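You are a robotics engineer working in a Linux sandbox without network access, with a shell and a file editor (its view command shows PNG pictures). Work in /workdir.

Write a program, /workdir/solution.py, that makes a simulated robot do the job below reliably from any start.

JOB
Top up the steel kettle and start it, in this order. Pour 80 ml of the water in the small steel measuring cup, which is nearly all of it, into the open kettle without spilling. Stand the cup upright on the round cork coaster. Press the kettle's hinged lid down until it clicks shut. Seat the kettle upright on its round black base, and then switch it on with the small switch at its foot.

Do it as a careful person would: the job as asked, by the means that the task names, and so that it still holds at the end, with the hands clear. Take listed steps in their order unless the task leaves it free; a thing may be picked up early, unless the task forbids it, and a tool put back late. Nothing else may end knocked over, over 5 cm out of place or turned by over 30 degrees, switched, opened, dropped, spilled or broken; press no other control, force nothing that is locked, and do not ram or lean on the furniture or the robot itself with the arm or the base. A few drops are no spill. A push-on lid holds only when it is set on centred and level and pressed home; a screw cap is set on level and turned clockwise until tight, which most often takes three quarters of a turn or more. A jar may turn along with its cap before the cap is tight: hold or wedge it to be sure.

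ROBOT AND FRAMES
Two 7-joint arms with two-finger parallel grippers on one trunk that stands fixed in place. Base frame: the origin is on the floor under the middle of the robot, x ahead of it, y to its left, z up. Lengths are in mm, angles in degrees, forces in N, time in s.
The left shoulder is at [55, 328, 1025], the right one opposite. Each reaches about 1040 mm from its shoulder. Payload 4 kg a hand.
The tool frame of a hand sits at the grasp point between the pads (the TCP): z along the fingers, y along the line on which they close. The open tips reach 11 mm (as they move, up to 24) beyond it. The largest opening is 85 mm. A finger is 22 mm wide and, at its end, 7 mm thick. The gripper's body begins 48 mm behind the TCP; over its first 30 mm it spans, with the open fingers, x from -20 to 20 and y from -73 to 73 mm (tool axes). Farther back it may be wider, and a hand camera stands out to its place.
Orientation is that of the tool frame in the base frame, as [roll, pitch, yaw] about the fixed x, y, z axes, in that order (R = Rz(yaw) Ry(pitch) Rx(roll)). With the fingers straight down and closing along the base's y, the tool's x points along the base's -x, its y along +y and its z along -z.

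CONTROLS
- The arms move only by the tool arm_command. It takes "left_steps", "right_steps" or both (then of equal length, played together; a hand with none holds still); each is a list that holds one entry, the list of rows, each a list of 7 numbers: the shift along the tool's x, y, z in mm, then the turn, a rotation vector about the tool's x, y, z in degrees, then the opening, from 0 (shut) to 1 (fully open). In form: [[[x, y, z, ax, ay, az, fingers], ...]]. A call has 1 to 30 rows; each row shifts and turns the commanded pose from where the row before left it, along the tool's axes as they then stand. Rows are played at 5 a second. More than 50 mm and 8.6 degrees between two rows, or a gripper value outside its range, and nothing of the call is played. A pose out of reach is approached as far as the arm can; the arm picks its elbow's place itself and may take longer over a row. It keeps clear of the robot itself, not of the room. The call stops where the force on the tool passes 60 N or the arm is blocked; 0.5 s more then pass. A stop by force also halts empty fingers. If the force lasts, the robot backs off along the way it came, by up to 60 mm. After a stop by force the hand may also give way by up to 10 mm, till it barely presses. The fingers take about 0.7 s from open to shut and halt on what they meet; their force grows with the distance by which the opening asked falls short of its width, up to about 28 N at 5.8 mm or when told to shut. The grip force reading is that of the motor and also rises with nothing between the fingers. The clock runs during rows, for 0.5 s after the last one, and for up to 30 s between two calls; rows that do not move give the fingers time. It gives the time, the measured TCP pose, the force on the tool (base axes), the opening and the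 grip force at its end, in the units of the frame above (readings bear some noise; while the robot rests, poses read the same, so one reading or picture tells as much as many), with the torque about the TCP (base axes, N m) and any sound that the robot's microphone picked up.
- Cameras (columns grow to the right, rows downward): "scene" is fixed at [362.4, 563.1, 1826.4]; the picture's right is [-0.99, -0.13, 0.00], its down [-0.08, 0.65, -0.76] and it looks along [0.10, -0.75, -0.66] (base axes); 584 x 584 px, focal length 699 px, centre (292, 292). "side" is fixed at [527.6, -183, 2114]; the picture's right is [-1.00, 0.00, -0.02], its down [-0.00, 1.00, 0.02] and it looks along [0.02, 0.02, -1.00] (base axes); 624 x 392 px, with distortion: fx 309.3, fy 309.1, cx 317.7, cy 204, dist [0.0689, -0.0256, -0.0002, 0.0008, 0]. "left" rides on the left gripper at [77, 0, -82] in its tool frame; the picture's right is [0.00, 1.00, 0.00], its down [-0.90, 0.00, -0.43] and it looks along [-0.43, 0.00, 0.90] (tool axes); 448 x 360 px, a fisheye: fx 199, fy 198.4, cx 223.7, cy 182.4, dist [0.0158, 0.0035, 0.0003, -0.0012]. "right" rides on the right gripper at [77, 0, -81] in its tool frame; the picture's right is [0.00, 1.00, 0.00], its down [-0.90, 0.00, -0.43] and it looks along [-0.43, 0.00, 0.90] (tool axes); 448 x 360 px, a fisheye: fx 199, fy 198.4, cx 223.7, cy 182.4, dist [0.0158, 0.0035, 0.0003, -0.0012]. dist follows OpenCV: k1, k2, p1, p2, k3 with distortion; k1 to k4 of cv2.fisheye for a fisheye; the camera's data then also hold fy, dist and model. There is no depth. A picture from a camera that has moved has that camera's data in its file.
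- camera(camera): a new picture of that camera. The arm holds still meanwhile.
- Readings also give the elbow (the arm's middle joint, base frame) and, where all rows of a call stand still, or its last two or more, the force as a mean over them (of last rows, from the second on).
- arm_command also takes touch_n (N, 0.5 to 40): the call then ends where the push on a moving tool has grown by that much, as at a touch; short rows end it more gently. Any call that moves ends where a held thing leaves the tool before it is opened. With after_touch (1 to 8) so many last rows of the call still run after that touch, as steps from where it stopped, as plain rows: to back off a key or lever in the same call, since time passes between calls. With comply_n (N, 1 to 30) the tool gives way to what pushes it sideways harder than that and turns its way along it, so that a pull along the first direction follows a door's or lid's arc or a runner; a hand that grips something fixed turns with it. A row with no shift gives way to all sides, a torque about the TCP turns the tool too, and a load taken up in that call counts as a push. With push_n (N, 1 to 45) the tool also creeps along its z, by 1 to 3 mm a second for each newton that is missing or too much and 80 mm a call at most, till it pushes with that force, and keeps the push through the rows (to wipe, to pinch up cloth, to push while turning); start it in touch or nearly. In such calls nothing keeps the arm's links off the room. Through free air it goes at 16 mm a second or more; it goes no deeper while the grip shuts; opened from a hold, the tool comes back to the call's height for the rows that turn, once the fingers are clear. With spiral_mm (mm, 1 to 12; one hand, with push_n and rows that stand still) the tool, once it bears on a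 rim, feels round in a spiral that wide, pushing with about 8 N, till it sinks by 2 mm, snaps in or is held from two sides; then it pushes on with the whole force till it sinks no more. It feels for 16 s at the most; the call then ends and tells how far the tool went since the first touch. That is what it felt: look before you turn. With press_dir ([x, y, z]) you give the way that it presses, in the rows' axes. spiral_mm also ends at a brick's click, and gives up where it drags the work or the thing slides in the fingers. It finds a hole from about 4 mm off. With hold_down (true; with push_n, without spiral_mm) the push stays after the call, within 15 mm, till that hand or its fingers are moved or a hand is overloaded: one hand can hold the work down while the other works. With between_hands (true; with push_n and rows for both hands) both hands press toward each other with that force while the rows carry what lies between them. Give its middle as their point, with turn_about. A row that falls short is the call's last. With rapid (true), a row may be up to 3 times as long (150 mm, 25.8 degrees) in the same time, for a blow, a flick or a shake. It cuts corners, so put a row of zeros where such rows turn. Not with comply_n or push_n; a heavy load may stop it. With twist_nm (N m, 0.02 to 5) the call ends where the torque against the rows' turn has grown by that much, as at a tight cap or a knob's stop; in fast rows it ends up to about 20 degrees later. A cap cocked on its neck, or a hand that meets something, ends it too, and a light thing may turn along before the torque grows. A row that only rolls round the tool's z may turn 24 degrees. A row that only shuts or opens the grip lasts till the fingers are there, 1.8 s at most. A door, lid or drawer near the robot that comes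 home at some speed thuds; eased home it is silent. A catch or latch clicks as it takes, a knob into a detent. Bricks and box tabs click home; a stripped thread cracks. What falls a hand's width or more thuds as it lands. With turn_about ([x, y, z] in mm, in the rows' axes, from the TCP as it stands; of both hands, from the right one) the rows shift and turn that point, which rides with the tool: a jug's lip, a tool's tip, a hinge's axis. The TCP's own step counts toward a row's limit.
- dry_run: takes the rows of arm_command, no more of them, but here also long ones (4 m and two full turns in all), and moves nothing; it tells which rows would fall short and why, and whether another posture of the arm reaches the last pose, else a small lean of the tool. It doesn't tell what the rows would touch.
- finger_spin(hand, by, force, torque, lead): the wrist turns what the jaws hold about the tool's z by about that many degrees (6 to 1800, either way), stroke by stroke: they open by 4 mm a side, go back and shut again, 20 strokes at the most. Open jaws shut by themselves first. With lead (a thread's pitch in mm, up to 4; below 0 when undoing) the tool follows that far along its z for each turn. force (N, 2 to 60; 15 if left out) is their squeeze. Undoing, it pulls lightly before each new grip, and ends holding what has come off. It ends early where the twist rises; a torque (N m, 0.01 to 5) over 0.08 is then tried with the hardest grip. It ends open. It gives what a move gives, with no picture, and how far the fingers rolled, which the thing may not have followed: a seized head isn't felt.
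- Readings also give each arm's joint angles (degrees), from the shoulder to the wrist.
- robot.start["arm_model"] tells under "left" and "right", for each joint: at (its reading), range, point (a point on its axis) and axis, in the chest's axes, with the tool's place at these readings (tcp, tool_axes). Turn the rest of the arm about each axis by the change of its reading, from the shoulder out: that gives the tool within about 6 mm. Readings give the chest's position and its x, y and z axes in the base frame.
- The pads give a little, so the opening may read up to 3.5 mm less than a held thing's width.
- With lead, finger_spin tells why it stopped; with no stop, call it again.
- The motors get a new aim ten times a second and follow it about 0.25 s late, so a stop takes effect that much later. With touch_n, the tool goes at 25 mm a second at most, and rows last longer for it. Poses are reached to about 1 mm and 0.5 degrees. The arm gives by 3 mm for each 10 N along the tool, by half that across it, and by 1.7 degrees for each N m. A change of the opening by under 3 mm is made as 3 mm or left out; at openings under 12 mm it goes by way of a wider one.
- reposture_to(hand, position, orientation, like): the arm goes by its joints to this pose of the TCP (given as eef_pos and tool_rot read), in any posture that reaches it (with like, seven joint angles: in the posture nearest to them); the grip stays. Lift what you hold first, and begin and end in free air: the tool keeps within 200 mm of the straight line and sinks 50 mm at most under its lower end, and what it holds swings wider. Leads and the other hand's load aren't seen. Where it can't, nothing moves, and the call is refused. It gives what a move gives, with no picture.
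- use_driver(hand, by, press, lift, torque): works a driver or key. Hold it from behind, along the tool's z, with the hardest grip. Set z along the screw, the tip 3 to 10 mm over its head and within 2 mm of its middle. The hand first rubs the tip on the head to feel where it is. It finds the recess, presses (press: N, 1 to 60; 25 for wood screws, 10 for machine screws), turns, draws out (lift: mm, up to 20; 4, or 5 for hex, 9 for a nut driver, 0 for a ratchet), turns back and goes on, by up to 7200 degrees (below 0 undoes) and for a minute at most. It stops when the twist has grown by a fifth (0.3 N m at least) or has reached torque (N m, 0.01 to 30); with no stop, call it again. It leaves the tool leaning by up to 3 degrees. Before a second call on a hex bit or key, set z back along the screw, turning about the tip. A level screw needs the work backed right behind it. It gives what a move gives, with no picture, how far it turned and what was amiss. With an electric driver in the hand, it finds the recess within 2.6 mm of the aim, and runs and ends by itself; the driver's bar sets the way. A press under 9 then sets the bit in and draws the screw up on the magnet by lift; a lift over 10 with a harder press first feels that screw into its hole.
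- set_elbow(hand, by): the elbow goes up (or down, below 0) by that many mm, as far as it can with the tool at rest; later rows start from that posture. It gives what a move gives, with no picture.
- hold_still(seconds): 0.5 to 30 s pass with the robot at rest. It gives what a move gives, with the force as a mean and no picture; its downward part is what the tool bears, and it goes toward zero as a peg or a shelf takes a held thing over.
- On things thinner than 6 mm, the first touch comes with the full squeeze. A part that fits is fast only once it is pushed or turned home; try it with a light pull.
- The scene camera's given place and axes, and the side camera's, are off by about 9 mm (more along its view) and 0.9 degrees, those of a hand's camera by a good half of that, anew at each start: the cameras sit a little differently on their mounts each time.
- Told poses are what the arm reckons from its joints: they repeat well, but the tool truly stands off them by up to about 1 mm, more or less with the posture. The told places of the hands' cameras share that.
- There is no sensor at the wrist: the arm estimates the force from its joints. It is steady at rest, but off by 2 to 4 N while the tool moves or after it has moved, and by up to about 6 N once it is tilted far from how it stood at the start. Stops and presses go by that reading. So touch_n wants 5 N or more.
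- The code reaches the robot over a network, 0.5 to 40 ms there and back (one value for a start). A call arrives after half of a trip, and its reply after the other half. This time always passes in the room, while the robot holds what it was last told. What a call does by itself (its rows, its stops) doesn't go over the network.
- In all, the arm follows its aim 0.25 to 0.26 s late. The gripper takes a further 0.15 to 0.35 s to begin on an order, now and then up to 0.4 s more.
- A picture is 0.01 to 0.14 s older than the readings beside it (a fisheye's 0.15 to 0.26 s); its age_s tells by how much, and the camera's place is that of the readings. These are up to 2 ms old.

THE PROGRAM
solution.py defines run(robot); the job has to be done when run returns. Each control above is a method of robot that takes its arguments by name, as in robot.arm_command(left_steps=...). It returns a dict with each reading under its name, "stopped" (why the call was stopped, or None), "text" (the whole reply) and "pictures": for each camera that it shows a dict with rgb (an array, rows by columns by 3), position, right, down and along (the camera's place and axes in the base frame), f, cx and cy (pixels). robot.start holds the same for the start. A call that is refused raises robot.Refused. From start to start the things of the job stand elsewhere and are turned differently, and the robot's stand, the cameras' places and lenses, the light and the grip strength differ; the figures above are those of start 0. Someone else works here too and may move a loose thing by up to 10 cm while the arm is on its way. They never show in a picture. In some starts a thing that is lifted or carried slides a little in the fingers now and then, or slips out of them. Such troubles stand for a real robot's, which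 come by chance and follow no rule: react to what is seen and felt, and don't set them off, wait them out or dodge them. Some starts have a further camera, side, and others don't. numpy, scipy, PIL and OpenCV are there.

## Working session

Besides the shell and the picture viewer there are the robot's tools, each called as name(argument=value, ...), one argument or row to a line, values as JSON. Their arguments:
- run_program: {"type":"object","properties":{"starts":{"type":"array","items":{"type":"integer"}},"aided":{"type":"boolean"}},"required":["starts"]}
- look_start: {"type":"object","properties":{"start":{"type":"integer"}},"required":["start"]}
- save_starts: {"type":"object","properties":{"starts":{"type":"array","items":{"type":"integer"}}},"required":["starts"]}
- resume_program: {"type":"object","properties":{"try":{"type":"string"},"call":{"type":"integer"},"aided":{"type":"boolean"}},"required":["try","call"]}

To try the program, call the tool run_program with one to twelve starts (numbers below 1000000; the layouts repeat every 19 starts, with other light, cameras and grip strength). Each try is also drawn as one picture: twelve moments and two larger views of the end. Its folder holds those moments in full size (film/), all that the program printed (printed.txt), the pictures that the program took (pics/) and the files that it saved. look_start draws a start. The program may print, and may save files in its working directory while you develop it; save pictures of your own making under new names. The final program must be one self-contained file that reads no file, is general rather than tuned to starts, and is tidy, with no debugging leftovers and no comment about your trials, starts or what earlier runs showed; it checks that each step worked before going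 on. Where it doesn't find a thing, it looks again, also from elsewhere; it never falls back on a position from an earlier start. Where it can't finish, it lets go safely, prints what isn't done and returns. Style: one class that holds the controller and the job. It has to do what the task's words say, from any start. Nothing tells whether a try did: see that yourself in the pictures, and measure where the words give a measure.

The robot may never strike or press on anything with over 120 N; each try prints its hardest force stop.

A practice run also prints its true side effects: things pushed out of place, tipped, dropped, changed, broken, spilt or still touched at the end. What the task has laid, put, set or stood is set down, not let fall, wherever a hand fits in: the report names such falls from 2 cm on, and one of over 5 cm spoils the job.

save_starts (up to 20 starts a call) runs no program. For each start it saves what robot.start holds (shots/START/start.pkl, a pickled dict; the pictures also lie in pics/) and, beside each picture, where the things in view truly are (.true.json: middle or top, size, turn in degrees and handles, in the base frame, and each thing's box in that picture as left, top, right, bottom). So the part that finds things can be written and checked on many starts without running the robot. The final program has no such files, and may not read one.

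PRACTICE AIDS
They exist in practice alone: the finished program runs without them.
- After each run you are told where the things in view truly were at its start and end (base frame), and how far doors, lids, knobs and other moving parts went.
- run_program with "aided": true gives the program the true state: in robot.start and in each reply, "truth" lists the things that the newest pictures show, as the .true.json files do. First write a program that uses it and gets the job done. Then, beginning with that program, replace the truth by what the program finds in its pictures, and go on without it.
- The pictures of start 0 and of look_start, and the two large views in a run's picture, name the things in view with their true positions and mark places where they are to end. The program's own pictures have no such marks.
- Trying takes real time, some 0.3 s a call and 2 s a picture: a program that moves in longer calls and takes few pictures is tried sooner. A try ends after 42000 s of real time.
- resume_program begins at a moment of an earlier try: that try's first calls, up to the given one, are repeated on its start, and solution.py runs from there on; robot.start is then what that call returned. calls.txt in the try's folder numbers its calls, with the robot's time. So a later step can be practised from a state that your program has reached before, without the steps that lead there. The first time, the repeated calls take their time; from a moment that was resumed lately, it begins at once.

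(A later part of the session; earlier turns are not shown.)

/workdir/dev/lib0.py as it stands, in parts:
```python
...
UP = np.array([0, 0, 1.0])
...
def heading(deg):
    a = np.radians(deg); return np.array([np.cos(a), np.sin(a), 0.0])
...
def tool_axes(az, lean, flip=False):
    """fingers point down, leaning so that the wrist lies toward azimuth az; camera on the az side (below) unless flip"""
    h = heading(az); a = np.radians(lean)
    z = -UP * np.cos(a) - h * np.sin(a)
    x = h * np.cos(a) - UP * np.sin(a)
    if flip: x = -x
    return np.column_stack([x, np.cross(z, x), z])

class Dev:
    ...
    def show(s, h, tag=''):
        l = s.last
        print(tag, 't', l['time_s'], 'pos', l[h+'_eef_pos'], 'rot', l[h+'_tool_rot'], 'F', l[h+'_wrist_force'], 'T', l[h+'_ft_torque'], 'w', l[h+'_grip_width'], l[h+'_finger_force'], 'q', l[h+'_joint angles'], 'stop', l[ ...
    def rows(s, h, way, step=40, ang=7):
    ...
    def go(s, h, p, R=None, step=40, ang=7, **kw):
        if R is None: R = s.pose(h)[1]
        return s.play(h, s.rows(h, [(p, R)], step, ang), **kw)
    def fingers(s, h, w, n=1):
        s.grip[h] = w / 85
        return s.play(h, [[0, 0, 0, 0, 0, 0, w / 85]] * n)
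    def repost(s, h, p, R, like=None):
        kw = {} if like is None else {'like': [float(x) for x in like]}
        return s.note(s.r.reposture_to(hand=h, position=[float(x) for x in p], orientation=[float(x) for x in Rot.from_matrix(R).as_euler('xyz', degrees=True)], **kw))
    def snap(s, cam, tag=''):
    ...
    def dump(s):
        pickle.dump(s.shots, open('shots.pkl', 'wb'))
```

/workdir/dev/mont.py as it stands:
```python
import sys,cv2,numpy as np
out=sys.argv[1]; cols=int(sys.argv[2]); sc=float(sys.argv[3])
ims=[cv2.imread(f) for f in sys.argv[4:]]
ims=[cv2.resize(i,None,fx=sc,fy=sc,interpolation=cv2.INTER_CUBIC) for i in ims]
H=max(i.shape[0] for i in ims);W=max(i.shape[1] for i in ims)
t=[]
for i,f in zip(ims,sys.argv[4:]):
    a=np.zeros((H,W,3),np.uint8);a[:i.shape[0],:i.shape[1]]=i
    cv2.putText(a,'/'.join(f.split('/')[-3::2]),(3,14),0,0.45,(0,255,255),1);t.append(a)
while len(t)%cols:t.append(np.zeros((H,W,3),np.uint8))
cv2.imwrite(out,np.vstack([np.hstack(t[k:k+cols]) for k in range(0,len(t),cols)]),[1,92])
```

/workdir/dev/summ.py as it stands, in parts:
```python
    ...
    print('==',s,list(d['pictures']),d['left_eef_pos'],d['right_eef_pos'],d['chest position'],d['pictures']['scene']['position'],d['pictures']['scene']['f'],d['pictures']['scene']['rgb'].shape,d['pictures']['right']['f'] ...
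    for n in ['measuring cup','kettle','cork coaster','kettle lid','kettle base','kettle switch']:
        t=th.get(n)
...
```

View /workdir/dev/a.jpg

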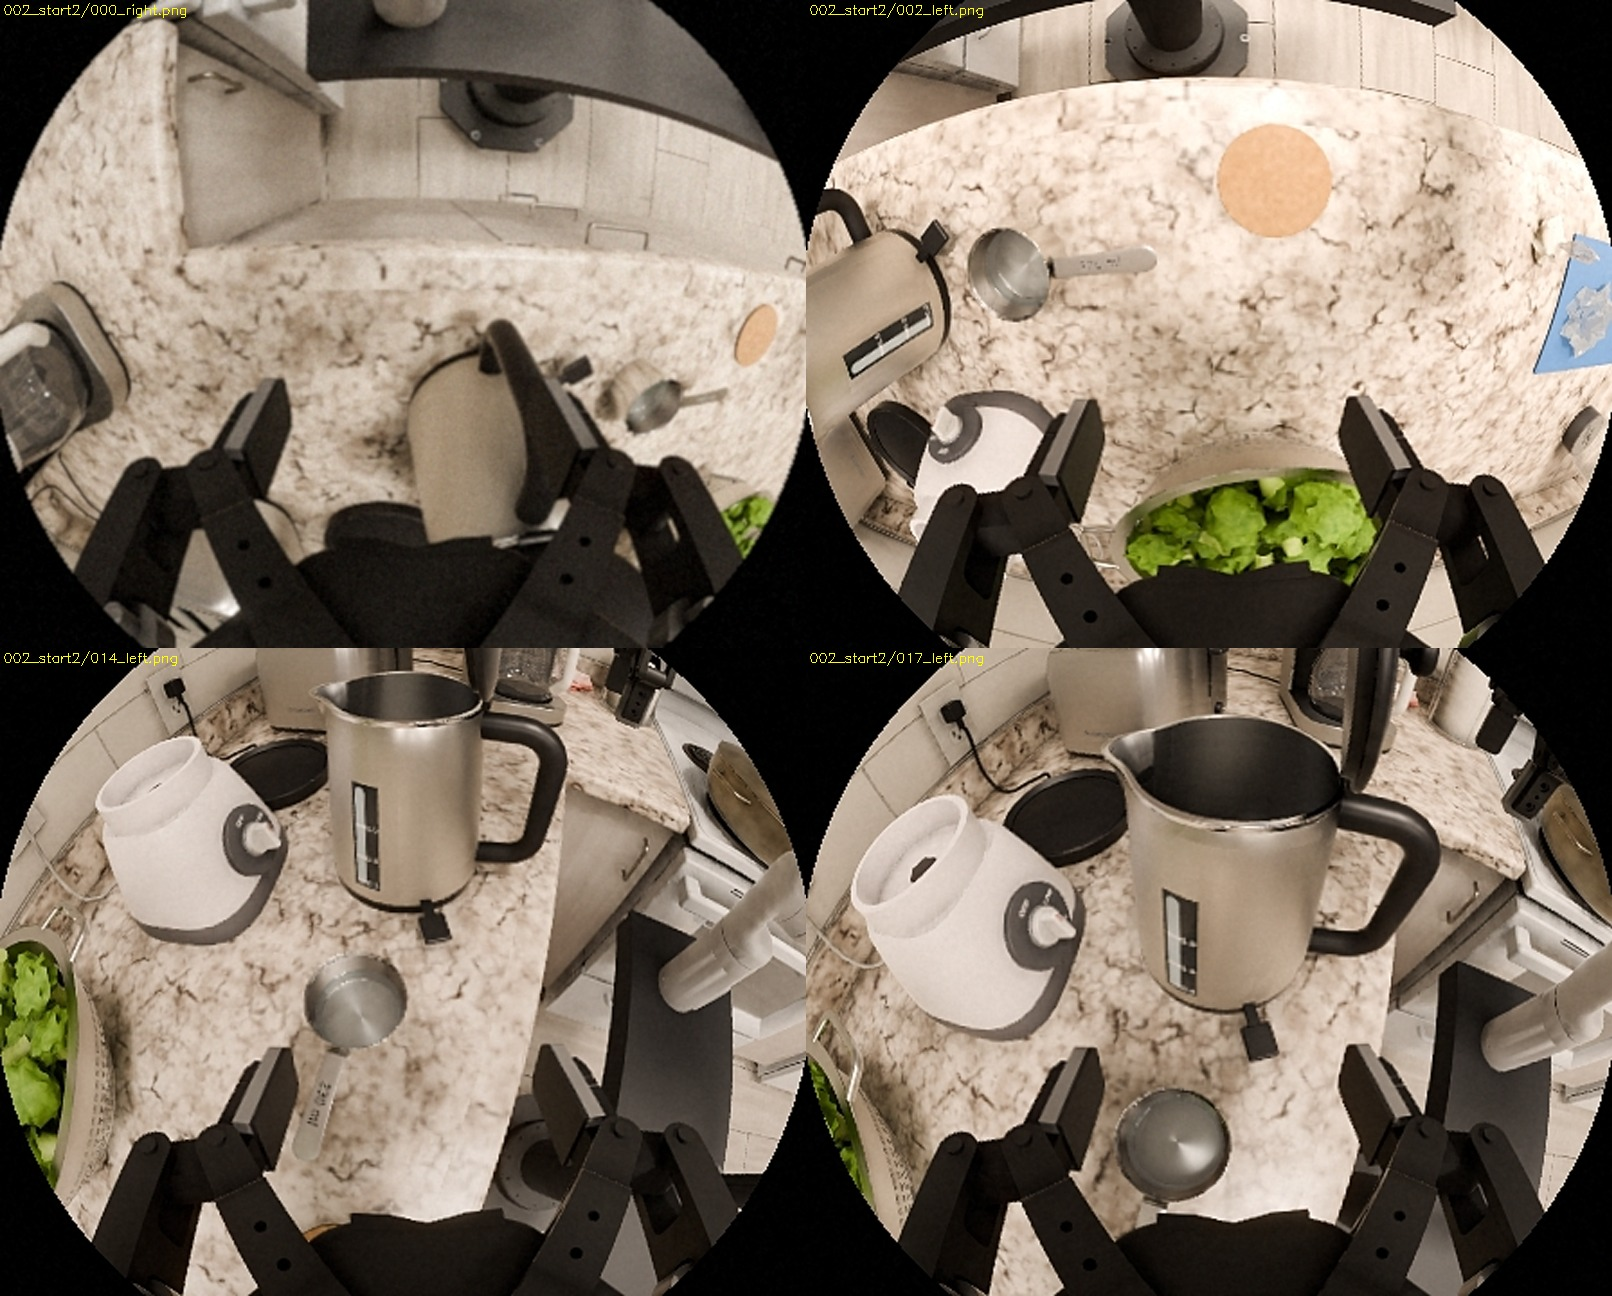

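```bash
cd /workdir; cat > dev/cam.py <<'E'
import numpy as np, cv2, pickle, json, glob
def project(pic,P):
    P=np.asarray(P,float)-np.asarray(pic['position'])
    x=P@np.asarray(pic['right']);y=P@np.asarray(pic['down']);z=P@np.asarray(pic['along'])
    fx=pic['f'];fy=pic.get('fy',fx);k=pic.get('dist')
    if pic.get('model')=='fisheye':
        r=np.hypot(x,y)+1e-9;t=np.arctan2(r,z);t2=t*t
        s=t*(1+t2*(k[0]+t2*(k[1]+t2*(k[2]+t2*k[3]))))/r
        a,b=x*s,y*s
    else:
        a,b=x/z,y/z
        if k is not None:
            r2=a*a+b*b;g=1+r2*(k[0]+r2*(k[1]+r2*k[4]))
            a,b=a*g+2*k[2]*a*b+k[3]*(r2+2*a*a),b*g+k[2]*(r2+2*b*b)+2*k[3]*a*b
    return np.stack([pic['cx']+fx*a,pic['cy']+fy*b],-1)
def ray(pic,uv):
    uv=np.asarray(uv,float).reshape(-1,1,2)
    K=np.array([[pic['f'],0,pic['cx']],[0,pic.get('fy',pic['f']),pic['cy']],[0,0,1]])
    if pic.get('model')=='fisheye': n=cv2.fisheye.undistortPoints(uv,K,np.asarray(pic['dist'],float))
    else: n=cv2.undistortPoints(uv,K,np.asarray(pic.get('dist',np.zeros(5)),float))
    n=n.reshape(-1,2)
    d=n[:,:1]*pic['right']+n[:,1:]*pic['down']+pic['along']
    return d/np.linalg.norm(d,axis=1,keepdims=True)
def onplane(pic,uv,z,ax=2):
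    d=ray(pic,uv);p=np.asarray(pic['position']);return p+d*((z-p[ax])/d[:,ax])[:,None]
def start(s):
    d=pickle.load(open(f'/workdir/shots/{s}/start.pkl','rb'));th={}
    for f in glob.glob(f'/workdir/shots/{s}/pics/*.true.json'):
        for t in json.load(open(f))['things']: th[t['name']]=t
    return d,th
def ortho(pic,z,x0,x1,y0,y1,res=1.0):
    xs=np.arange(x1,x0,-res);ys=np.arange(y1,y0,-res)
    X,Y=np.meshgrid(xs,ys,indexing='ij')
    uv=project(pic,np.stack([X,Y,np.full_like(X,z)],-1)).astype(np.float32)
    return cv2.remap(pic['rgb'],uv[...,0],uv[...,1],cv2.INTER_CUBIC)
E
python3 - <<'E'
import sys;sys.path.insert(0,'dev')
from cam import *
t=[]
for s in (3,7,13,0):
    d,th=start(s)
    im=cv2.resize(d['pictures']['scene']['rgb'][...,::-1],None,fx=1.5,fy=1.5,interpolation=cv2.INTER_CUBIC)
    pic=d['pictures']['scene']
    off=np.array(th['blender base dial']['centre'])-[667,-182,984]
    def line(a,b,c):
        P=np.linspace(a,b,60)+off
        P=P[(P-pic['position'])@pic['along']>100]
        uv=project(pic,P)*1.5
        if len(uv):cv2.polylines(im,[uv.astype(np.int32)],False,c,1)
    line([365,-600,914],[365,600,914],(255,0,0))
    line([995,-1200,914],[995,600,914],(255,0,0))
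    line([680,-900,1370],[680,900,1370],(0,0,255))
    t.append(im)
cv2.imwrite('dev/a.jpg',np.vstack([np.hstack(t[:2]),np.hstack(t[2:])]))
E
```

```text
(no output)
```

View /workdir/dev/a.jpg

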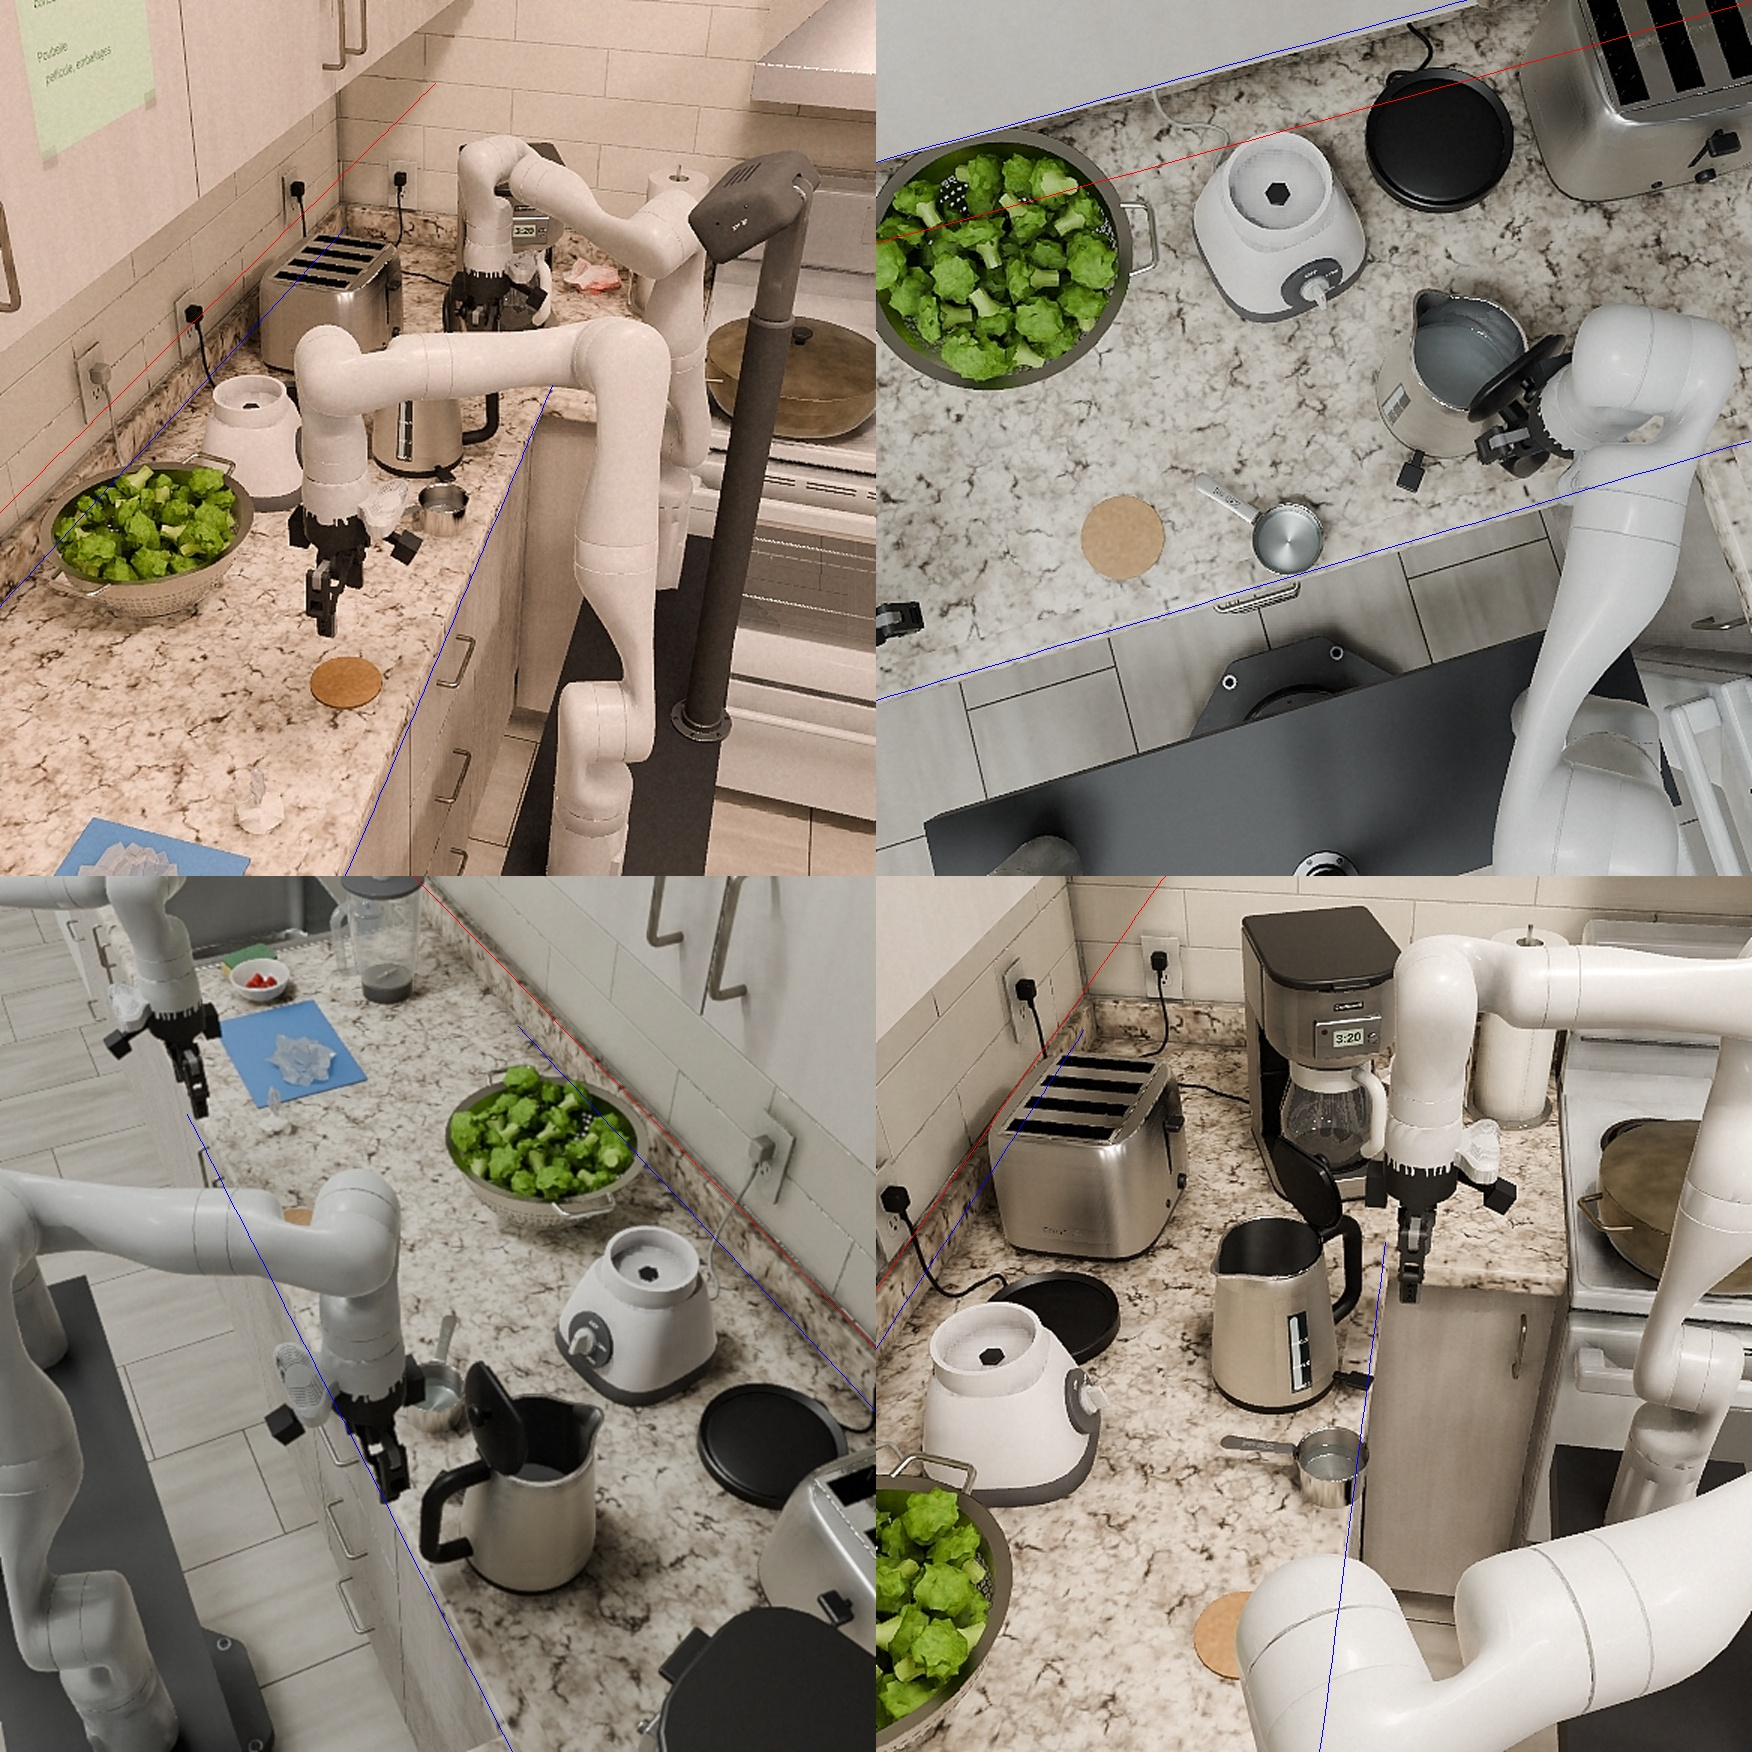

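```bash
cd /workdir; python3 - <<'E'
import sys;sys.path.insert(0,'dev')
from cam import *
A=[];b=[]
for s,pts in ((7,[(0,163),(590,12)]),(3,[(10,350),(400,40)]),(0,[(0,130),(180,5)]),(13,[(870,225),(640,60)])):
    d,th=start(s);pic=d['pictures']['scene']
    off=np.array(th['blender base dial']['centre'])-[667,-182,984]
    p=pic['position']-off
    for r in ray(pic,np.array(pts)/1.5):
        n=np.array([r[2],-r[0]]);n/=np.linalg.norm(n);A.append(n);b.append(n@p[[0,2]])
        print(s,[round(p[0]+r[0]*(z-p[2])/r[2]) for z in (1370,1450,1500,1550)])
print(np.linalg.lstsq(np.array(A),np.array(b),rcond=None))
t=[]
for s in (7,9,14,12,4,13):
    d,th=start(s);pic=d['pictures']['scene']
    off=np.array(th['blender base dial']['centre'])-[667,-182,984]
    im=ortho(pic,914,300+off[0],1050+off[0],-950+off[1],350+off[1],1.5)[...,::-1].copy()
    for x in range(300,1051,100): cv2.line(im,(0,int((1050-x)/1.5)),(2000,int((1050-x)/1.5)),(255,0,0),1);cv2.putText(im,str(x),(0,int((1050-x)/1.5)),0,.4,(0,0,255))
    for y in range(-900,351,100): cv2.line(im,(int((350-y)/1.5),0),(int((350-y)/1.5),2000),(255,0,0),1);cv2.putText(im,str(y),(int((350-y)/1.5),10),0,.4,(0,0,255))
    t.append(im)
cv2.imwrite('dev/a.jpg',np.vstack([np.hstack(t[:2]),np.hstack(t[2:4]),np.hstack(t[4:])]))
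E
```

```text
7 [743, 699, 672, 644]
7 [735, 692, 665, 638]
3 [855, 756, 694, 632]
3 [846, 748, 686, 625]
0 [877, 778, 716, 655]
0 [813, 725, 670, 615]
13 [897, 803, 745, 686]
13 [866, 776, 719, 663]
(array([ 636.34362488, 1558.19036836]), array([1513.78758851]), np.int32(2), array([2.79188979, 0.45315713]))
```

View /workdir/dev/a.jpg

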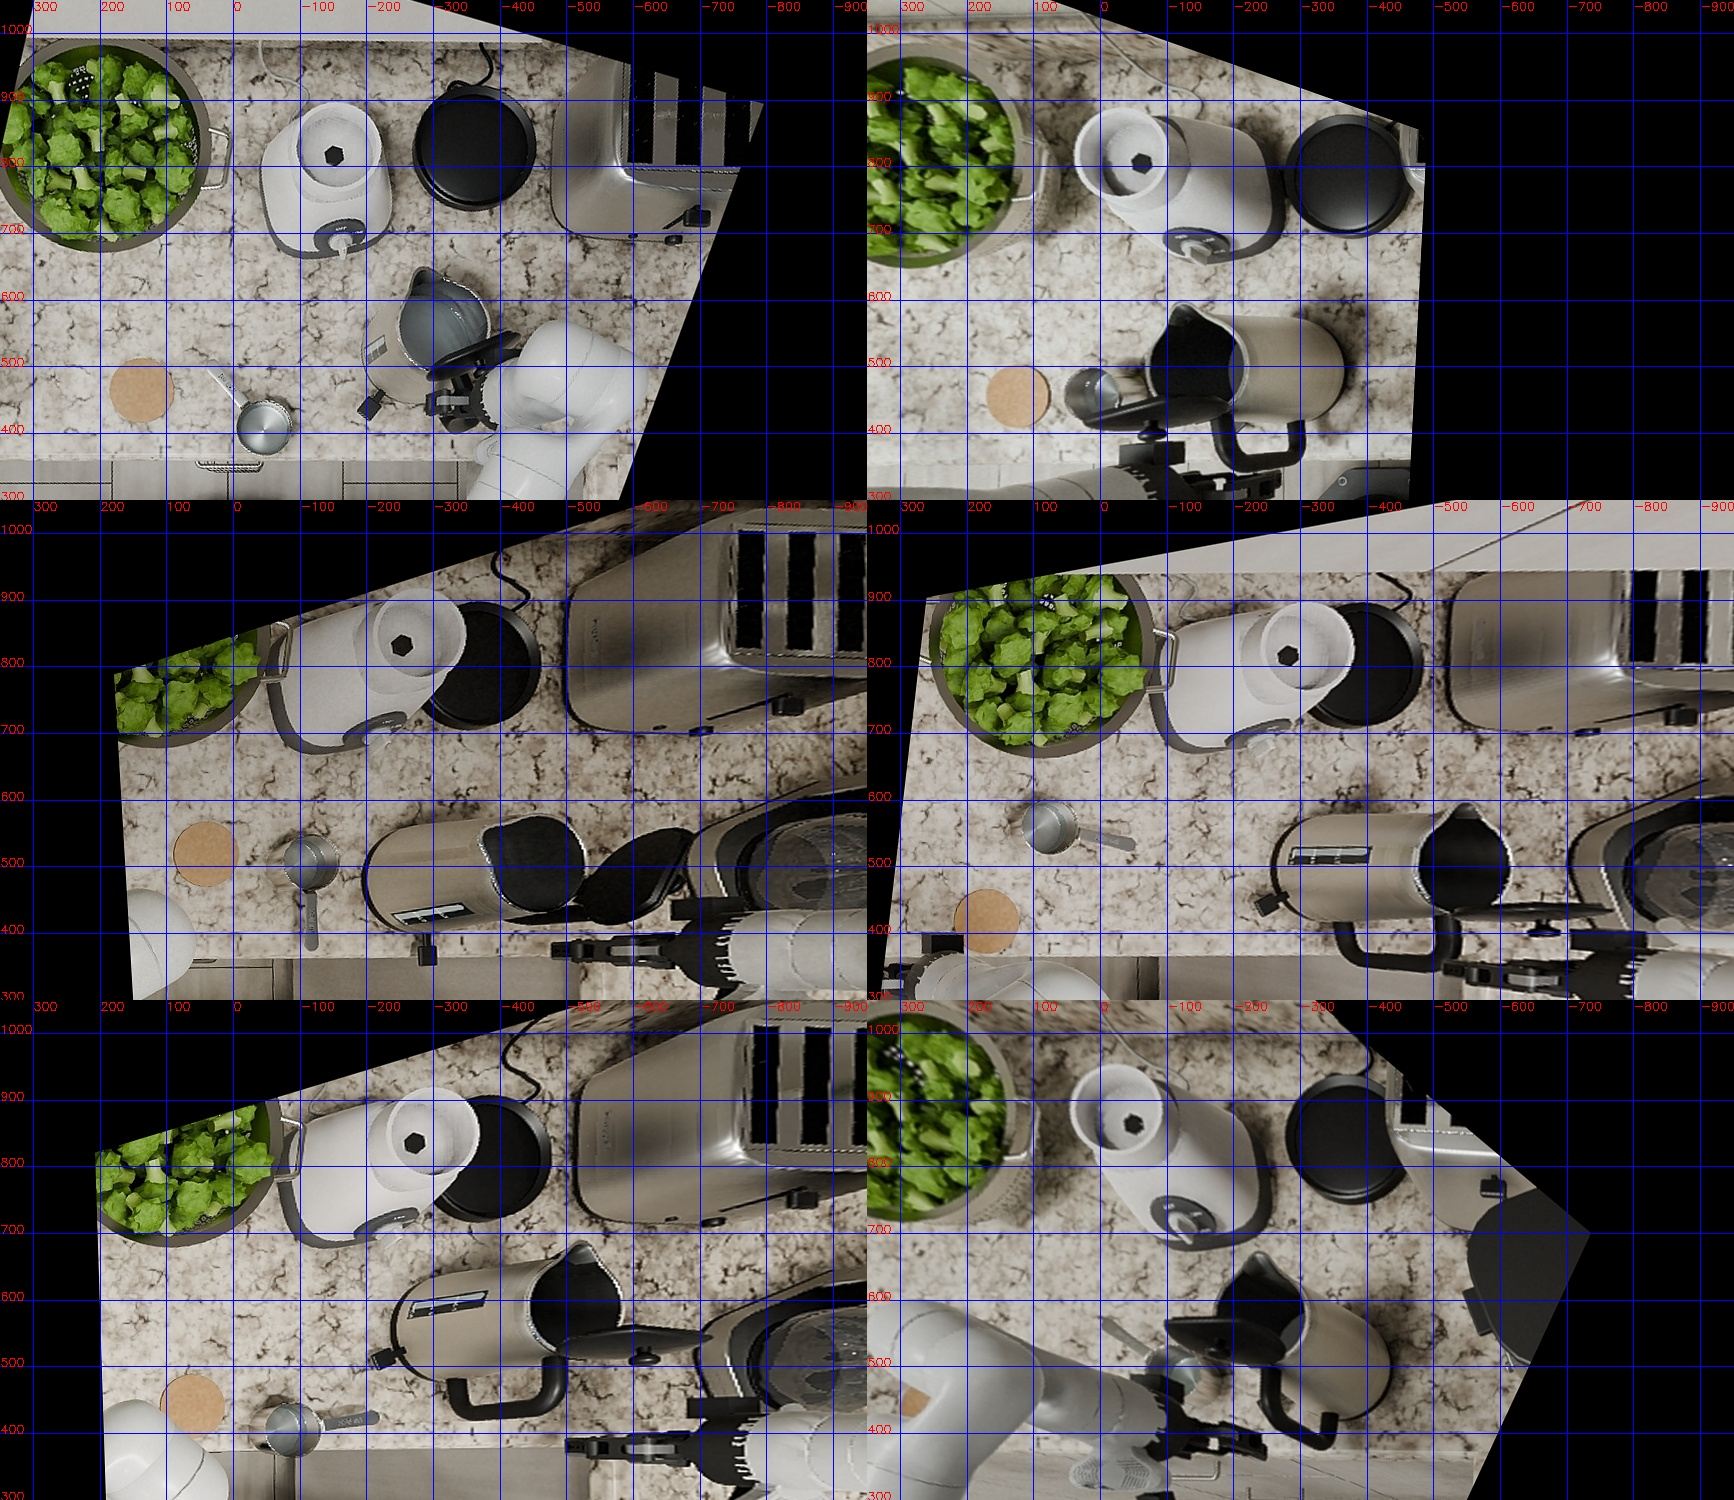

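```bash
cd /workdir; cat > dev/e2.py <<'E'
def tr(d,names=('kettle','kettle lid','kettle switch')):
    for n in names:
        t=d.truth.get(n)
        if t: print('    T',n,{k:t[k] for k in ('centre','yaw','tilt','now','foot_top_z') if k in t})
def run(robot):
    d = Dev(robot)
    try:
        h='right'
        k=d.truth['kettle']; yaw=k['yaw']; u=heading(yaw); c=np.array(k['centre'])-31.5*u; c[2]=914
        p,R=d.pose(h)
        d.go(h,p+[0,0,130]); d.go(h,[300,-335,1270]); d.show(h)
        d.repost(h,[360,-335,1270],tool_axes(180,30,True),[0,-10,0,110,0,50,0]); d.show(h); d.snap(h)
        for az,dist,z,lean in ((yaw,180,1250,45),(yaw,220,1120,60),(yaw+35,230,1120,60),(yaw+35,230,1020,70),(yaw,230,1020,70),(yaw,220,1120,60),(yaw,150,1250,45)):
            d.go(h,c+heading(az)*dist+UP*(z-914),tool_axes(az,lean,True)); d.show(h); d.snap(h)
        d.fingers(h,0); d.show(h); d.snap(h)
        piv=c+62*u+UP*199
        def lidpt(a,along,normal):
            a=np.radians(a); e=-u*np.cos(a)+UP*np.sin(a); n=u*np.sin(a)+UP*np.cos(a)
            return piv+e*along+n*normal
        def pose(a,normal):
            R=tool_axes(yaw,10+35*a/82,True)
            return lidpt(a,98,normal)-R[:,2]*24,R
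        d.go(h,*pose(82,40)); d.show(h); d.snap(h)
        for a in (82,70,60,45,30,15,10):
            d.go(h,*pose(a,15),step=10); d.show(h,a); d.snap('scene' if a in (45,) else h); tr(d,['kettle lid'])
        for i in range(10):
            p,R=d.pose(h)
            r=d.go(h,p-UP*4,step=2); d.show(h); d.snap(h); tr(d,['kettle lid'])
            if 'click' in r['text']: print(r['text']); break
            if abs(r[h+'_wrist_force'][2])>45: break
        d.go(h,d.pose(h)[0]+UP*50); d.show(h); d.snap(h); tr(d)
        d.go(h,c+u*220+UP*270,tool_axes(yaw,45,True)); d.fingers(h,70); d.show(h); d.snap(h)
    finally:
        d.dump()
E
cat dev/lib0.py dev/e2.py > solution.py
```

```text
(no output)
```

run_program(
  starts=[2],
  aided=true,
)

```text
start 2: the program ran to its end; ended at 45 s after 59 calls; force stops 0; side effects: none; picture: runs/003_start2/film.png
truly, at the start (base frame, mm): measuring cup middle [513.0, -23.0, 940.0], turned 94.0 degrees; kettle middle [511.0, -257.0, 1012.0], turned -176.0 degrees; cork coaster middle [454.0, 152.0, 916.0], turned -113.0 degrees; kettle lid middle [489.0, -259.0, 1170.0], turned to 81.9 degrees (shut 0.0, open 82.0); kettle base top [791.0, -366.0, 931.0], turned 180.0 degrees; kettle switch middle [481.0, -162.0, 936.0], turned to -0.0 degrees (shut 0.0, open 14.0); knotted salt sachet middle [475.0, 485.0, 955.0], turned 180.0 degrees; broccoli floret middle [682.0, 187.0, 1052.0], turned -104.0 degrees; blender base dial middle [667.0, -182.0, 984.0], turned to 0.0 degrees (shut 0.0, open 140.0); coffee maker brew button middle [410.0, -700.0, 1186.0], slid to -0.0 (shut 0.0, open 3.0); broccoli floret middle [702.0, 208.0, 1008.0], turned -107.0 degrees; broccoli floret middle [683.0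, 151.0, 1013.0], turned -31.0 degrees; broccoli floret middle [741.0, 216.0, 1027.0], turned 177.0 degrees; broccoli floret middle [725.0, 164.0, 1038.0], turned 90.0 degrees; broccoli floret middle [707.0, 172.0, 971.0], turned 115.0 degrees; broccoli floret middle [712.0, 116.0, 1032.0], turned -129.0 degrees
truly, at the end (base frame, mm): measuring cup middle [513.0, -23.0, 940.0], turned 94.0 degrees; kettle middle [504.0, -257.0, 1012.0], turned -176.0 degrees; cork coaster middle [454.0, 152.0, 916.0], turned -113.0 degrees; kettle lid middle [532.0, -256.0, 1113.0], turned to -0.0 degrees (shut 0.0, open 82.0); kettle base top [791.0, -366.0, 931.0], turned 180.0 degrees; kettle switch middle [474.0, -162.0, 936.0], turned to 0.0 degrees (shut 0.0, open 14.0); knotted salt sachet middle [475.0, 485.0, 955.0], turned 180.0 degrees; broccoli floret middle [682.0, 187.0, 1052.0], turned -104.0 degrees; broccoli floret middle [702.0, 208.0, 1008.0], turned -107.0 degrees; broccoli floret middle [683.0, 151.0, 1013.0], turned -31.0 degrees; broccoli floret middle [741.0, 216.0, 1027.0], turned 177.0 degrees; broccoli floret middle [725.0, 164.0, 1038.0], turned 90.0 degrees; broccoli floret middle [707.0, 172.0, 971.0], turned 115.0 degrees; blender base dial middle [667.0, -182.0, 984.0], turned to 0.0 degrees (shut 0.0, open 140.0); broccoli floret middle [712.0, 116.0, 1032.0], turned -129.0 degrees; crumpled freezer bag middle [570.0, 640.0, 931.0], turned 180.0 degrees
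truly, parts that move: kettle lid turns from 0 (shut) to 82 (open) degrees: 81.9 at the start, -0 to 81.9 on the way, -0 at the end; kettle switch turns from 0 (shut) to 14 (open) degrees: -0 at the start, -0 to -0 on the way, 0 at the end; blender base dial turns from 0 (shut) to 140 (open) degrees: 0 at the start, 0 to 0 on the way, 0 at the end; coffee maker brew button slides from 0 (shut) to 3 (open) mm: -0 at the start, -0 to -0 on the way, -0 at the end
, -1.1, 5.2] T [0.33, 0.06, 0.13] w 0.0 34.9 q [5.8, 17.4, -5.3, 68.6, 3.4, 79.8, -7.0] stop None []
    T kettle lid {'centre': [534.0, -256.0, 1116.0], 'now': 2.8}
 t 37.3 pos [569.0, -252.8, 1147.2] rot [-180.0, -14.6, 3.8] F [3.5, -0.8, 5.5] T [0.28, 0.08, 0.14] w 0.0 34.5 q [5.8, 17.2, -5.3, 69.3, 3.4, 79.1, -7.1] stop None []
    T kettle lid {'centre': [534.0, -256.0, 1115.0], 'now': 2.7}
 t 38.2 pos [569.1, -252.8, 1146.4] rot [180.0, -14.8, 3.8] F [3.6, -1.0, 10.4] T [0.29, 0.14, 0.14] w 0.0 35.1 q [5.8, 17.1, -5.3, 69.5, 3.4, 78.7, -7.1] stop None []
    T kettle lid {'centre': [534.0, -256.0, 1115.0], 'now': 2.4}
 t 39.2 pos [569.3, -252.9, 1145.7] rot [-180.0, -15.0, 3.8] F [4.2, -1.1, 15.4] T [0.29, 0.23, 0.13] w 0.0 34.6 q [5.7, 17.0, -5.3, 69.9, 3.4, 78.3, -7.1] stop None []
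    T kettle lid {'centre': [534.0, -256.0, 1115.0], 'now': 2.0}
 t 40.1 pos [569.8, -252.8, 1142.7] rot [-180.0, -15.1, 3.8] F [4.2, -1.0, 16.3] T [0.27, 0.17, 0.15] w 0.0 35.0 q [5.7, 17.0, -5.3, 70.5, 3.4, 77.6, -7.1] stop None ['heard: click']
    T kettle lid {'centre': [534.0, -256.0, 1113.0], 'now': 0.2}
time_s: 40.1
left_eef_pos: [373.6, 336.4, 1129.3]
left_tool_rot: [179.9, 0.1, -179.9]
left_wrist_force: [-0.5, 0.5, 1.3]
left_ft_torque: [-0.11, -0.06, -0.19]
left_grip_width: 85.3
left_finger_force: 0.1
left_joint angles: [112.0, -36.7, 64.0, 92.8, 33.6, 102.8, 135.0]
left_elbow: [161.0, 556.0, 1364.8]
right_eef_pos: [569.8, -252.8, 1142.7]
right_tool_rot: [-180.0, -15.1, 3.8]
right_wrist_force: [4.2, -1.0, 16.3]
right_ft_torque: [0.27, 0.17, 0.15]
right_grip_width: 0.0
right_finger_force: 35.0
right_joint angles: [5.7, 17.0, -5.3, 70.5, 3.4, 77.6, -7.1]
right_elbow: [182.0, -323.1, 1427.0]
right joints allow a turn about the tool's z of: [180.0, -220.0]
chest position: [-0.2, -0.0, 1024.8]
chest axes: [[1.0, 0.0, 0.0001], [0.0, 1.0, -0.0001], [-0.0001, 0.0001, 1.0]]
heard: click
stops so far: 1
 t 41.0 pos [568.6, -252.8, 1183.4] rot [-180.0, -14.3, 3.8] F [-0.2, -1.1, 0.2] T [0.28, 0.11, 0.11] w 0.0 36.1 q [6.1, 18.0, -5.2, 61.4, 3.4, 86.4, -6.7] stop None []
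    T kettle {'centre': [504.0, -257.0, 1012.0], 'yaw': -176.0, 'tilt': 0, 'foot_top_z': [914.0, 1110.0]}
    T kettle lid {'centre': [532.0, -256.0, 1113.0], 'now': -0.0}
    T kettle switch {'centre': [474.0, -162.0, 936.0], 'now': 0.0}
 t 44.5 pos [323.5, -270.9, 1183.5] rot [179.8, -45.1, 4.3] F [2.3, -1.6, 1.3] T [0.43, 0.46, 0.19] w 70.4 0.1 q [5.5, -37.9, -8.0, 119.2, 2.5, 53.9, -10.3] stop None []
```

```bash
cd /workdir; cut -c1-230 runs/003_start2/printed.txt | head -60; ls runs/003_start2/pics/*.png; cat runs/003_start2/calls.txt | tail -3; python3 dev/mont.py dev/a.jpg 3 1.4 $(ls runs/003_start2/pics/*right.png | sed -n 2,13p)
```

```text
 t 2.7 pos [300.4, -334.8, 1269.4] rot [179.9, 0.1, -180.0] F [1.1, -1.2, -0.2] T [0.39, 0.2, 0.06] w 85.3 0.0 q [-80.4, -11.9, -54.6, 69.1, -11.2, 117.4, -158.9] stop None []
 t 11.4 pos [360.6, -335.0, 1270.2] rot [-179.9, -29.8, 0.1] F [-0.4, -1.0, 3.0] T [0.25, 0.29, -0.01] w 85.3 0.1 q [-1.3, -20.1, 0.7, 87.9, -0.9, 82.4, 2.0] stop None []
 t 12.6 pos [362.1, -267.8, 1249.8] rot [179.6, -45.0, 3.9] F [-0.6, -2.8, 1.6] T [0.55, 0.2, 0.35] w 85.3 0.1 q [-1.5, -30.7, -9.6, 105.0, -1.2, 60.4, -4.8] stop None []
 t 14.2 pos [323.3, -269.4, 1119.3] rot [-179.3, -60.3, 3.8] F [2.0, -1.0, 4.0] T [0.32, 0.94, 0.12] w 85.3 0.0 q [0.1, -48.1, -11.6, 143.3, -3.6, 24.1, -6.2] stop None []
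 t 16.1 pos [363.8, -399.1, 1120.7] rot [179.9, -59.8, 38.9] F [2.5, 1.2, 2.6] T [-0.04, 0.65, 0.09] w 85.3 0.0 q [55.4, -63.0, 54.4, 125.2, 16.2, 46.6, 36.2] stop None []
STOP stopped in row 3 (right hand): the arm was blocked (upper arm on something outside); the commanded pose is now the measured one
 t 18.0 pos [365.1, -399.9, 1067.5] rot [179.3, -64.4, 39.7] F [1.5, -0.1, 3.7] T [0.04, 0.74, 0.12] w 85.3 0.1 q [55.1, -68.7, 64.6, 133.4, 18.2, 36.9, 44.8] stop stopped in row 3 (right hand): the arm was blocked (upper arm on s
 t 18.9 pos [353.3, -371.4, 1056.7] rot [178.3, -65.5, 32.9] F [2.2, -3.0, 2.7] T [0.24, 0.62, 0.38] w 85.3 0.1 q [47.8, -63.8, 61.3, 144.9, 17.6, 22.2, 39.4] stop None []
 t 19.6 pos [353.3, -371.6, 1058.0] rot [178.4, -65.6, 32.9] F [2.2, -2.2, 2.4] T [0.21, 0.58, 0.28] w 85.3 0.0 q [47.8, -63.9, 61.2, 144.7, 17.5, 22.5, 39.3] stop None []
 t 21.4 pos [393.3, -265.1, 1249.3] rot [-179.5, -44.8, 3.2] F [0.4, -0.5, 1.8] T [0.4, 0.35, 0.07] w 85.3 0.1 q [5.7, -25.9, -6.9, 103.6, 4.1, 57.8, -10.5] stop None []
 t 23.3 pos [393.4, -264.8, 1249.1] rot [-179.4, -44.9, 3.3] F [0.6, -0.5, 1.9] T [0.39, 0.4, 0.09] w 0.0 36.4 q [5.9, -25.9, -6.8, 103.7, 4.1, 57.7, -10.4] stop None []
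 t 24.3 pos [438.2, -262.2, 1232.4] rot [179.8, -44.9, 4.3] F [0.3, -0.7, 2.9] T [0.25, 0.54, 0.06] w 0.0 35.6 q [5.4, -20.1, -6.8, 104.1, 4.9, 51.5, -10.0] stop None []
82 t 25.4 pos [462.4, -261.3, 1230.0] rot [179.8, -44.9, 3.9] F [-0.2, 0.3, 3.4] T [0.17, 0.55, -0.04] w 0.0 36.5 q [4.8, -16.8, -7.1, 102.7, 5.6, 49.6, -10.6] stop None []
    T kettle lid {'centre': [489.0, -259.0, 1170.0], 'now': 81.9}
70 t 26.6 pos [484.7, -258.2, 1228.8] rot [-179.8, -40.0, 3.9] F [-0.7, -1.6, 2.3] T [0.42, 0.24, 0.15] w 0.0 35.6 q [5.3, -10.8, -6.4, 95.7, 4.6, 55.5, -9.2] stop None []
    T kettle lid {'centre': [495.0, -258.0, 1169.0], 'now': 75.9}
60 t 27.5 pos [502.6, -257.4, 1224.5] rot [179.9, -35.4, 4.2] F [-1.4, -0.5, 3.0] T [0.26, 0.08, 0.08] w 0.0 36.1 q [5.3, -5.6, -6.2, 89.5, 4.4, 61.0, -8.5] stop None []
    T kettle lid {'centre': [539.0, -256.0, 1116.0], 'now': 2.9}
45 t 28.6 pos [527.0, -256.6, 1213.1] rot [-179.8, -29.5, 3.9] F [1.0, -1.0, 2.5] T [0.21, 0.32, 0.11] w 0.0 36.2 q [5.3, 1.4, -5.8, 81.8, 3.7, 67.5, -7.5] stop None []
    T kettle lid {'centre': [539.0, -256.0, 1116.0], 'now': 2.9}
30 t 29.8 pos [548.6, -253.8, 1198.3] rot [179.8, -22.9, 4.2] F [0.7, -1.7, 1.7] T [0.37, 0.28, 0.11] w 0.0 35.9 q [5.7, 8.9, -5.7, 73.4, 3.9, 75.1, -7.2] stop None []
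    T kettle lid {'centre': [539.0, -256.0, 1116.0], 'now': 2.9}
15 t 30.9 pos [564.6, -253.9, 1175.0] rot [-180.0, -16.2, 3.8] F [0.1, -1.0, 3.0] T [0.2, 0.14, 0.04] w 0.0 35.7 q [5.7, 15.8, -5.4, 66.6, 3.4, 81.7, -6.9] stop None []
    T kettle lid {'centre': [539.0, -256.0, 1116.0], 'now': 2.9}
10 t 31.7 pos [567.7, -252.9, 1169.6] rot [179.9, -14.4, 3.8] F [0.2, -0.7, 2.4] T [0.17, 0.13, 0.06] w 0.0 36.0 q [5.9, 17.5, -5.3, 64.7, 3.4, 83.6, -6.9] stop None []
    T kettle lid {'centre': [539.0, -256.0, 1116.0], 'now': 2.9}
 t 32.6 pos [568.8, -253.2, 1165.3] rot [180.0, -14.5, 3.8] F [3.4, -0.2, 3.1] T [0.15, 0.16, 0.09] w 0.0 35.2 q [5.8, 17.5, -5.3, 65.5, 3.4, 82.7, -6.9] stop None []
    T kettle lid {'centre': [539.0, -256.0, 1116.0], 'now': 2.9}
 t 33.5 pos [568.8, -253.0, 1162.3] rot [179.9, -14.6, 3.8] F [4.2, -0.4, 4.6] T [0.13, 0.21, 0.11] w 0.0 35.1 q [5.8, 17.4, -5.3, 66.3, 3.4, 81.9, -6.9] stop None []
    T kettle lid {'centre': [537.0, -256.0, 1116.0], 'now': 2.8}
 t 34.5 pos [568.8, -253.1, 1158.2] rot [179.9, -14.6, 3.8] F [3.8, -0.6, 4.0] T [0.15, 0.14, 0.09] w 0.0 34.6 q [5.8, 17.3, -5.3, 67.1, 3.4, 81.2, -7.0] stop None []
    T kettle lid {'centre': [536.0, -256.0, 1116.0], 'now': 2.9}
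 t 35.4 pos [568.7, -253.1, 1154.4] rot [179.9, -14.6, 3.8] F [3.4, -0.8, 5.2] T [0.21, 0.16, 0.13] w 0.0 34.8 q [5.8, 17.3, -5.3, 67.8, 3.4, 80.5, -7.0] stop None []
    T kettle lid {'centre': [535.0, -256.0, 1116.0], 'now': 2.8}
 t 36.4 pos [568.9, -252.9, 1149.8] rot [179.9, -14.5, 3.8] F [3.1, -1.1, 5.2] T [0.33, 0.06, 0.13] w 0.0 34.9 q [5.8, 17.4, -5.3, 68.6, 3.4, 79.8, -7.0] stop None []
    T kettle lid {'centre': [534.0, -256.0, 1116.0], 'now': 2.8}
 t 37.3 pos [569.0, -252.8, 1147.2] rot [-180.0, -14.6, 3.8] F [3.5, -0.8, 5.5] T [0.28, 0.08, 0.14] w 0.0 34.5 q [5.8, 17.2, -5.3, 69.3, 3.4, 79.1, -7.1] stop None []
    T kettle lid {'centre': [534.0, -256.0, 1115.0], 'now': 2.7}
 t 38.2 pos [569.1, -252.8, 1146.4] rot [180.0, -14.8, 3.8] F [3.6, -1.0, 10.4] T [0.29, 0.14, 0.14] w 0.0 35.1 q [5.8, 17.1, -5.3, 69.5, 3.4, 78.7, -7.1] stop None []
    T kettle lid {'centre': [534.0, -256.0, 1115.0], 'now': 2.4}
 t 39.2 pos [569.3, -252.9, 1145.7] rot [-180.0, -15.0, 3.8] F [4.2, -1.1, 15.4] T [0.29, 0.23, 0.13] w 0.0 34.6 q [5.7, 17.0, -5.3, 69.9, 3.4, 78.3, -7.1] stop None []
    T kettle lid {'centre': [534.0, -256.0, 1115.0], 'now': 2.0}
 t 40.1 pos [569.8, -252.8, 1142.7] rot [-180.0, -15.1, 3.8] F [4.2, -1.0, 16.3] T [0.27, 0.17, 0.15] w 0.0 35.0 q [5.7, 17.0, -5.3, 70.5, 3.4, 77.6, -7.1] stop None ['heard: click']
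    T kettle lid {'centre': [534.0, -256.0, 1113.0], 'now': 0.2}
time_s: 40.1
left_eef_pos: [373.6, 336.4, 1129.3]
left_tool_rot: [179.9, 0.1, -179.9]
left_wrist_force: [-0.5, 0.5, 1.3]
left_ft_torque: [-0.11, -0.06, -0.19]
left_grip_width: 85.3
left_finger_force: 0.1
left_joint angles: [112.0, -36.7, 64.0, 92.8, 33.6, 102.8, 135.0]
left_elbow: [161.0, 556.0, 1364.8]
right_eef_pos: [569.8, -252.8, 1142.7]
right_tool_rot: [-180.0, -15.1, 3.8]
right_wrist_force: [4.2, -1.0, 16.3]
right_ft_torque: [0.27, 0.17, 0.15]
right_grip_width: 0.0
right_finger_force: 35.0
right_joint angles: [5.7, 17.0, -5.3, 70.5, 3.4, 77.6, -7.1]
runs/003_start2/pics/000_left.png
runs/003_start2/pics/000_right.png
runs/003_start2/pics/000_scene.png
runs/003_start2/pics/000_side.png
runs/003_start2/pics/005_right.png
runs/003_start2/pics/007_right.png
runs/003_start2/pics/009_right.png
runs/003_start2/pics/011_right.png
runs/003_start2/pics/014_right.png
runs/003_start2/pics/016_right.png
runs/003_start2/pics/018_right.png
runs/003_start2/pics/020_right.png
runs/003_start2/pics/023_right.png
runs/003_start2/pics/025_right.png
runs/003_start2/pics/027_right.png
runs/003_start2/pics/029_right.png
runs/003_start2/pics/031_right.png
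runs/003_start2/pics/034_scene.png
runs/003_start2/pics/036_right.png
runs/003_start2/pics/038_right.png
runs/003_start2/pics/040_right.png
runs/003_start2/pics/042_right.png
runs/003_start2/pics/044_right.png
runs/003_start2/pics/047_right.png
runs/003_start2/pics/049_right.png
runs/003_start2/pics/051_right.png
runs/003_start2/pics/053_right.png
runs/003_start2/pics/055_right.png
runs/003_start2/pics/057_right.png
runs/003_start2/pics/060_right.png
runs/003_start2/pics/062_right.png
runs/003_start2/pics/065_right.png
57 43.0 s arm_command
58 44.5 s arm_command
59 44.5 s camera
```

View /workdir/dev/a.jpg

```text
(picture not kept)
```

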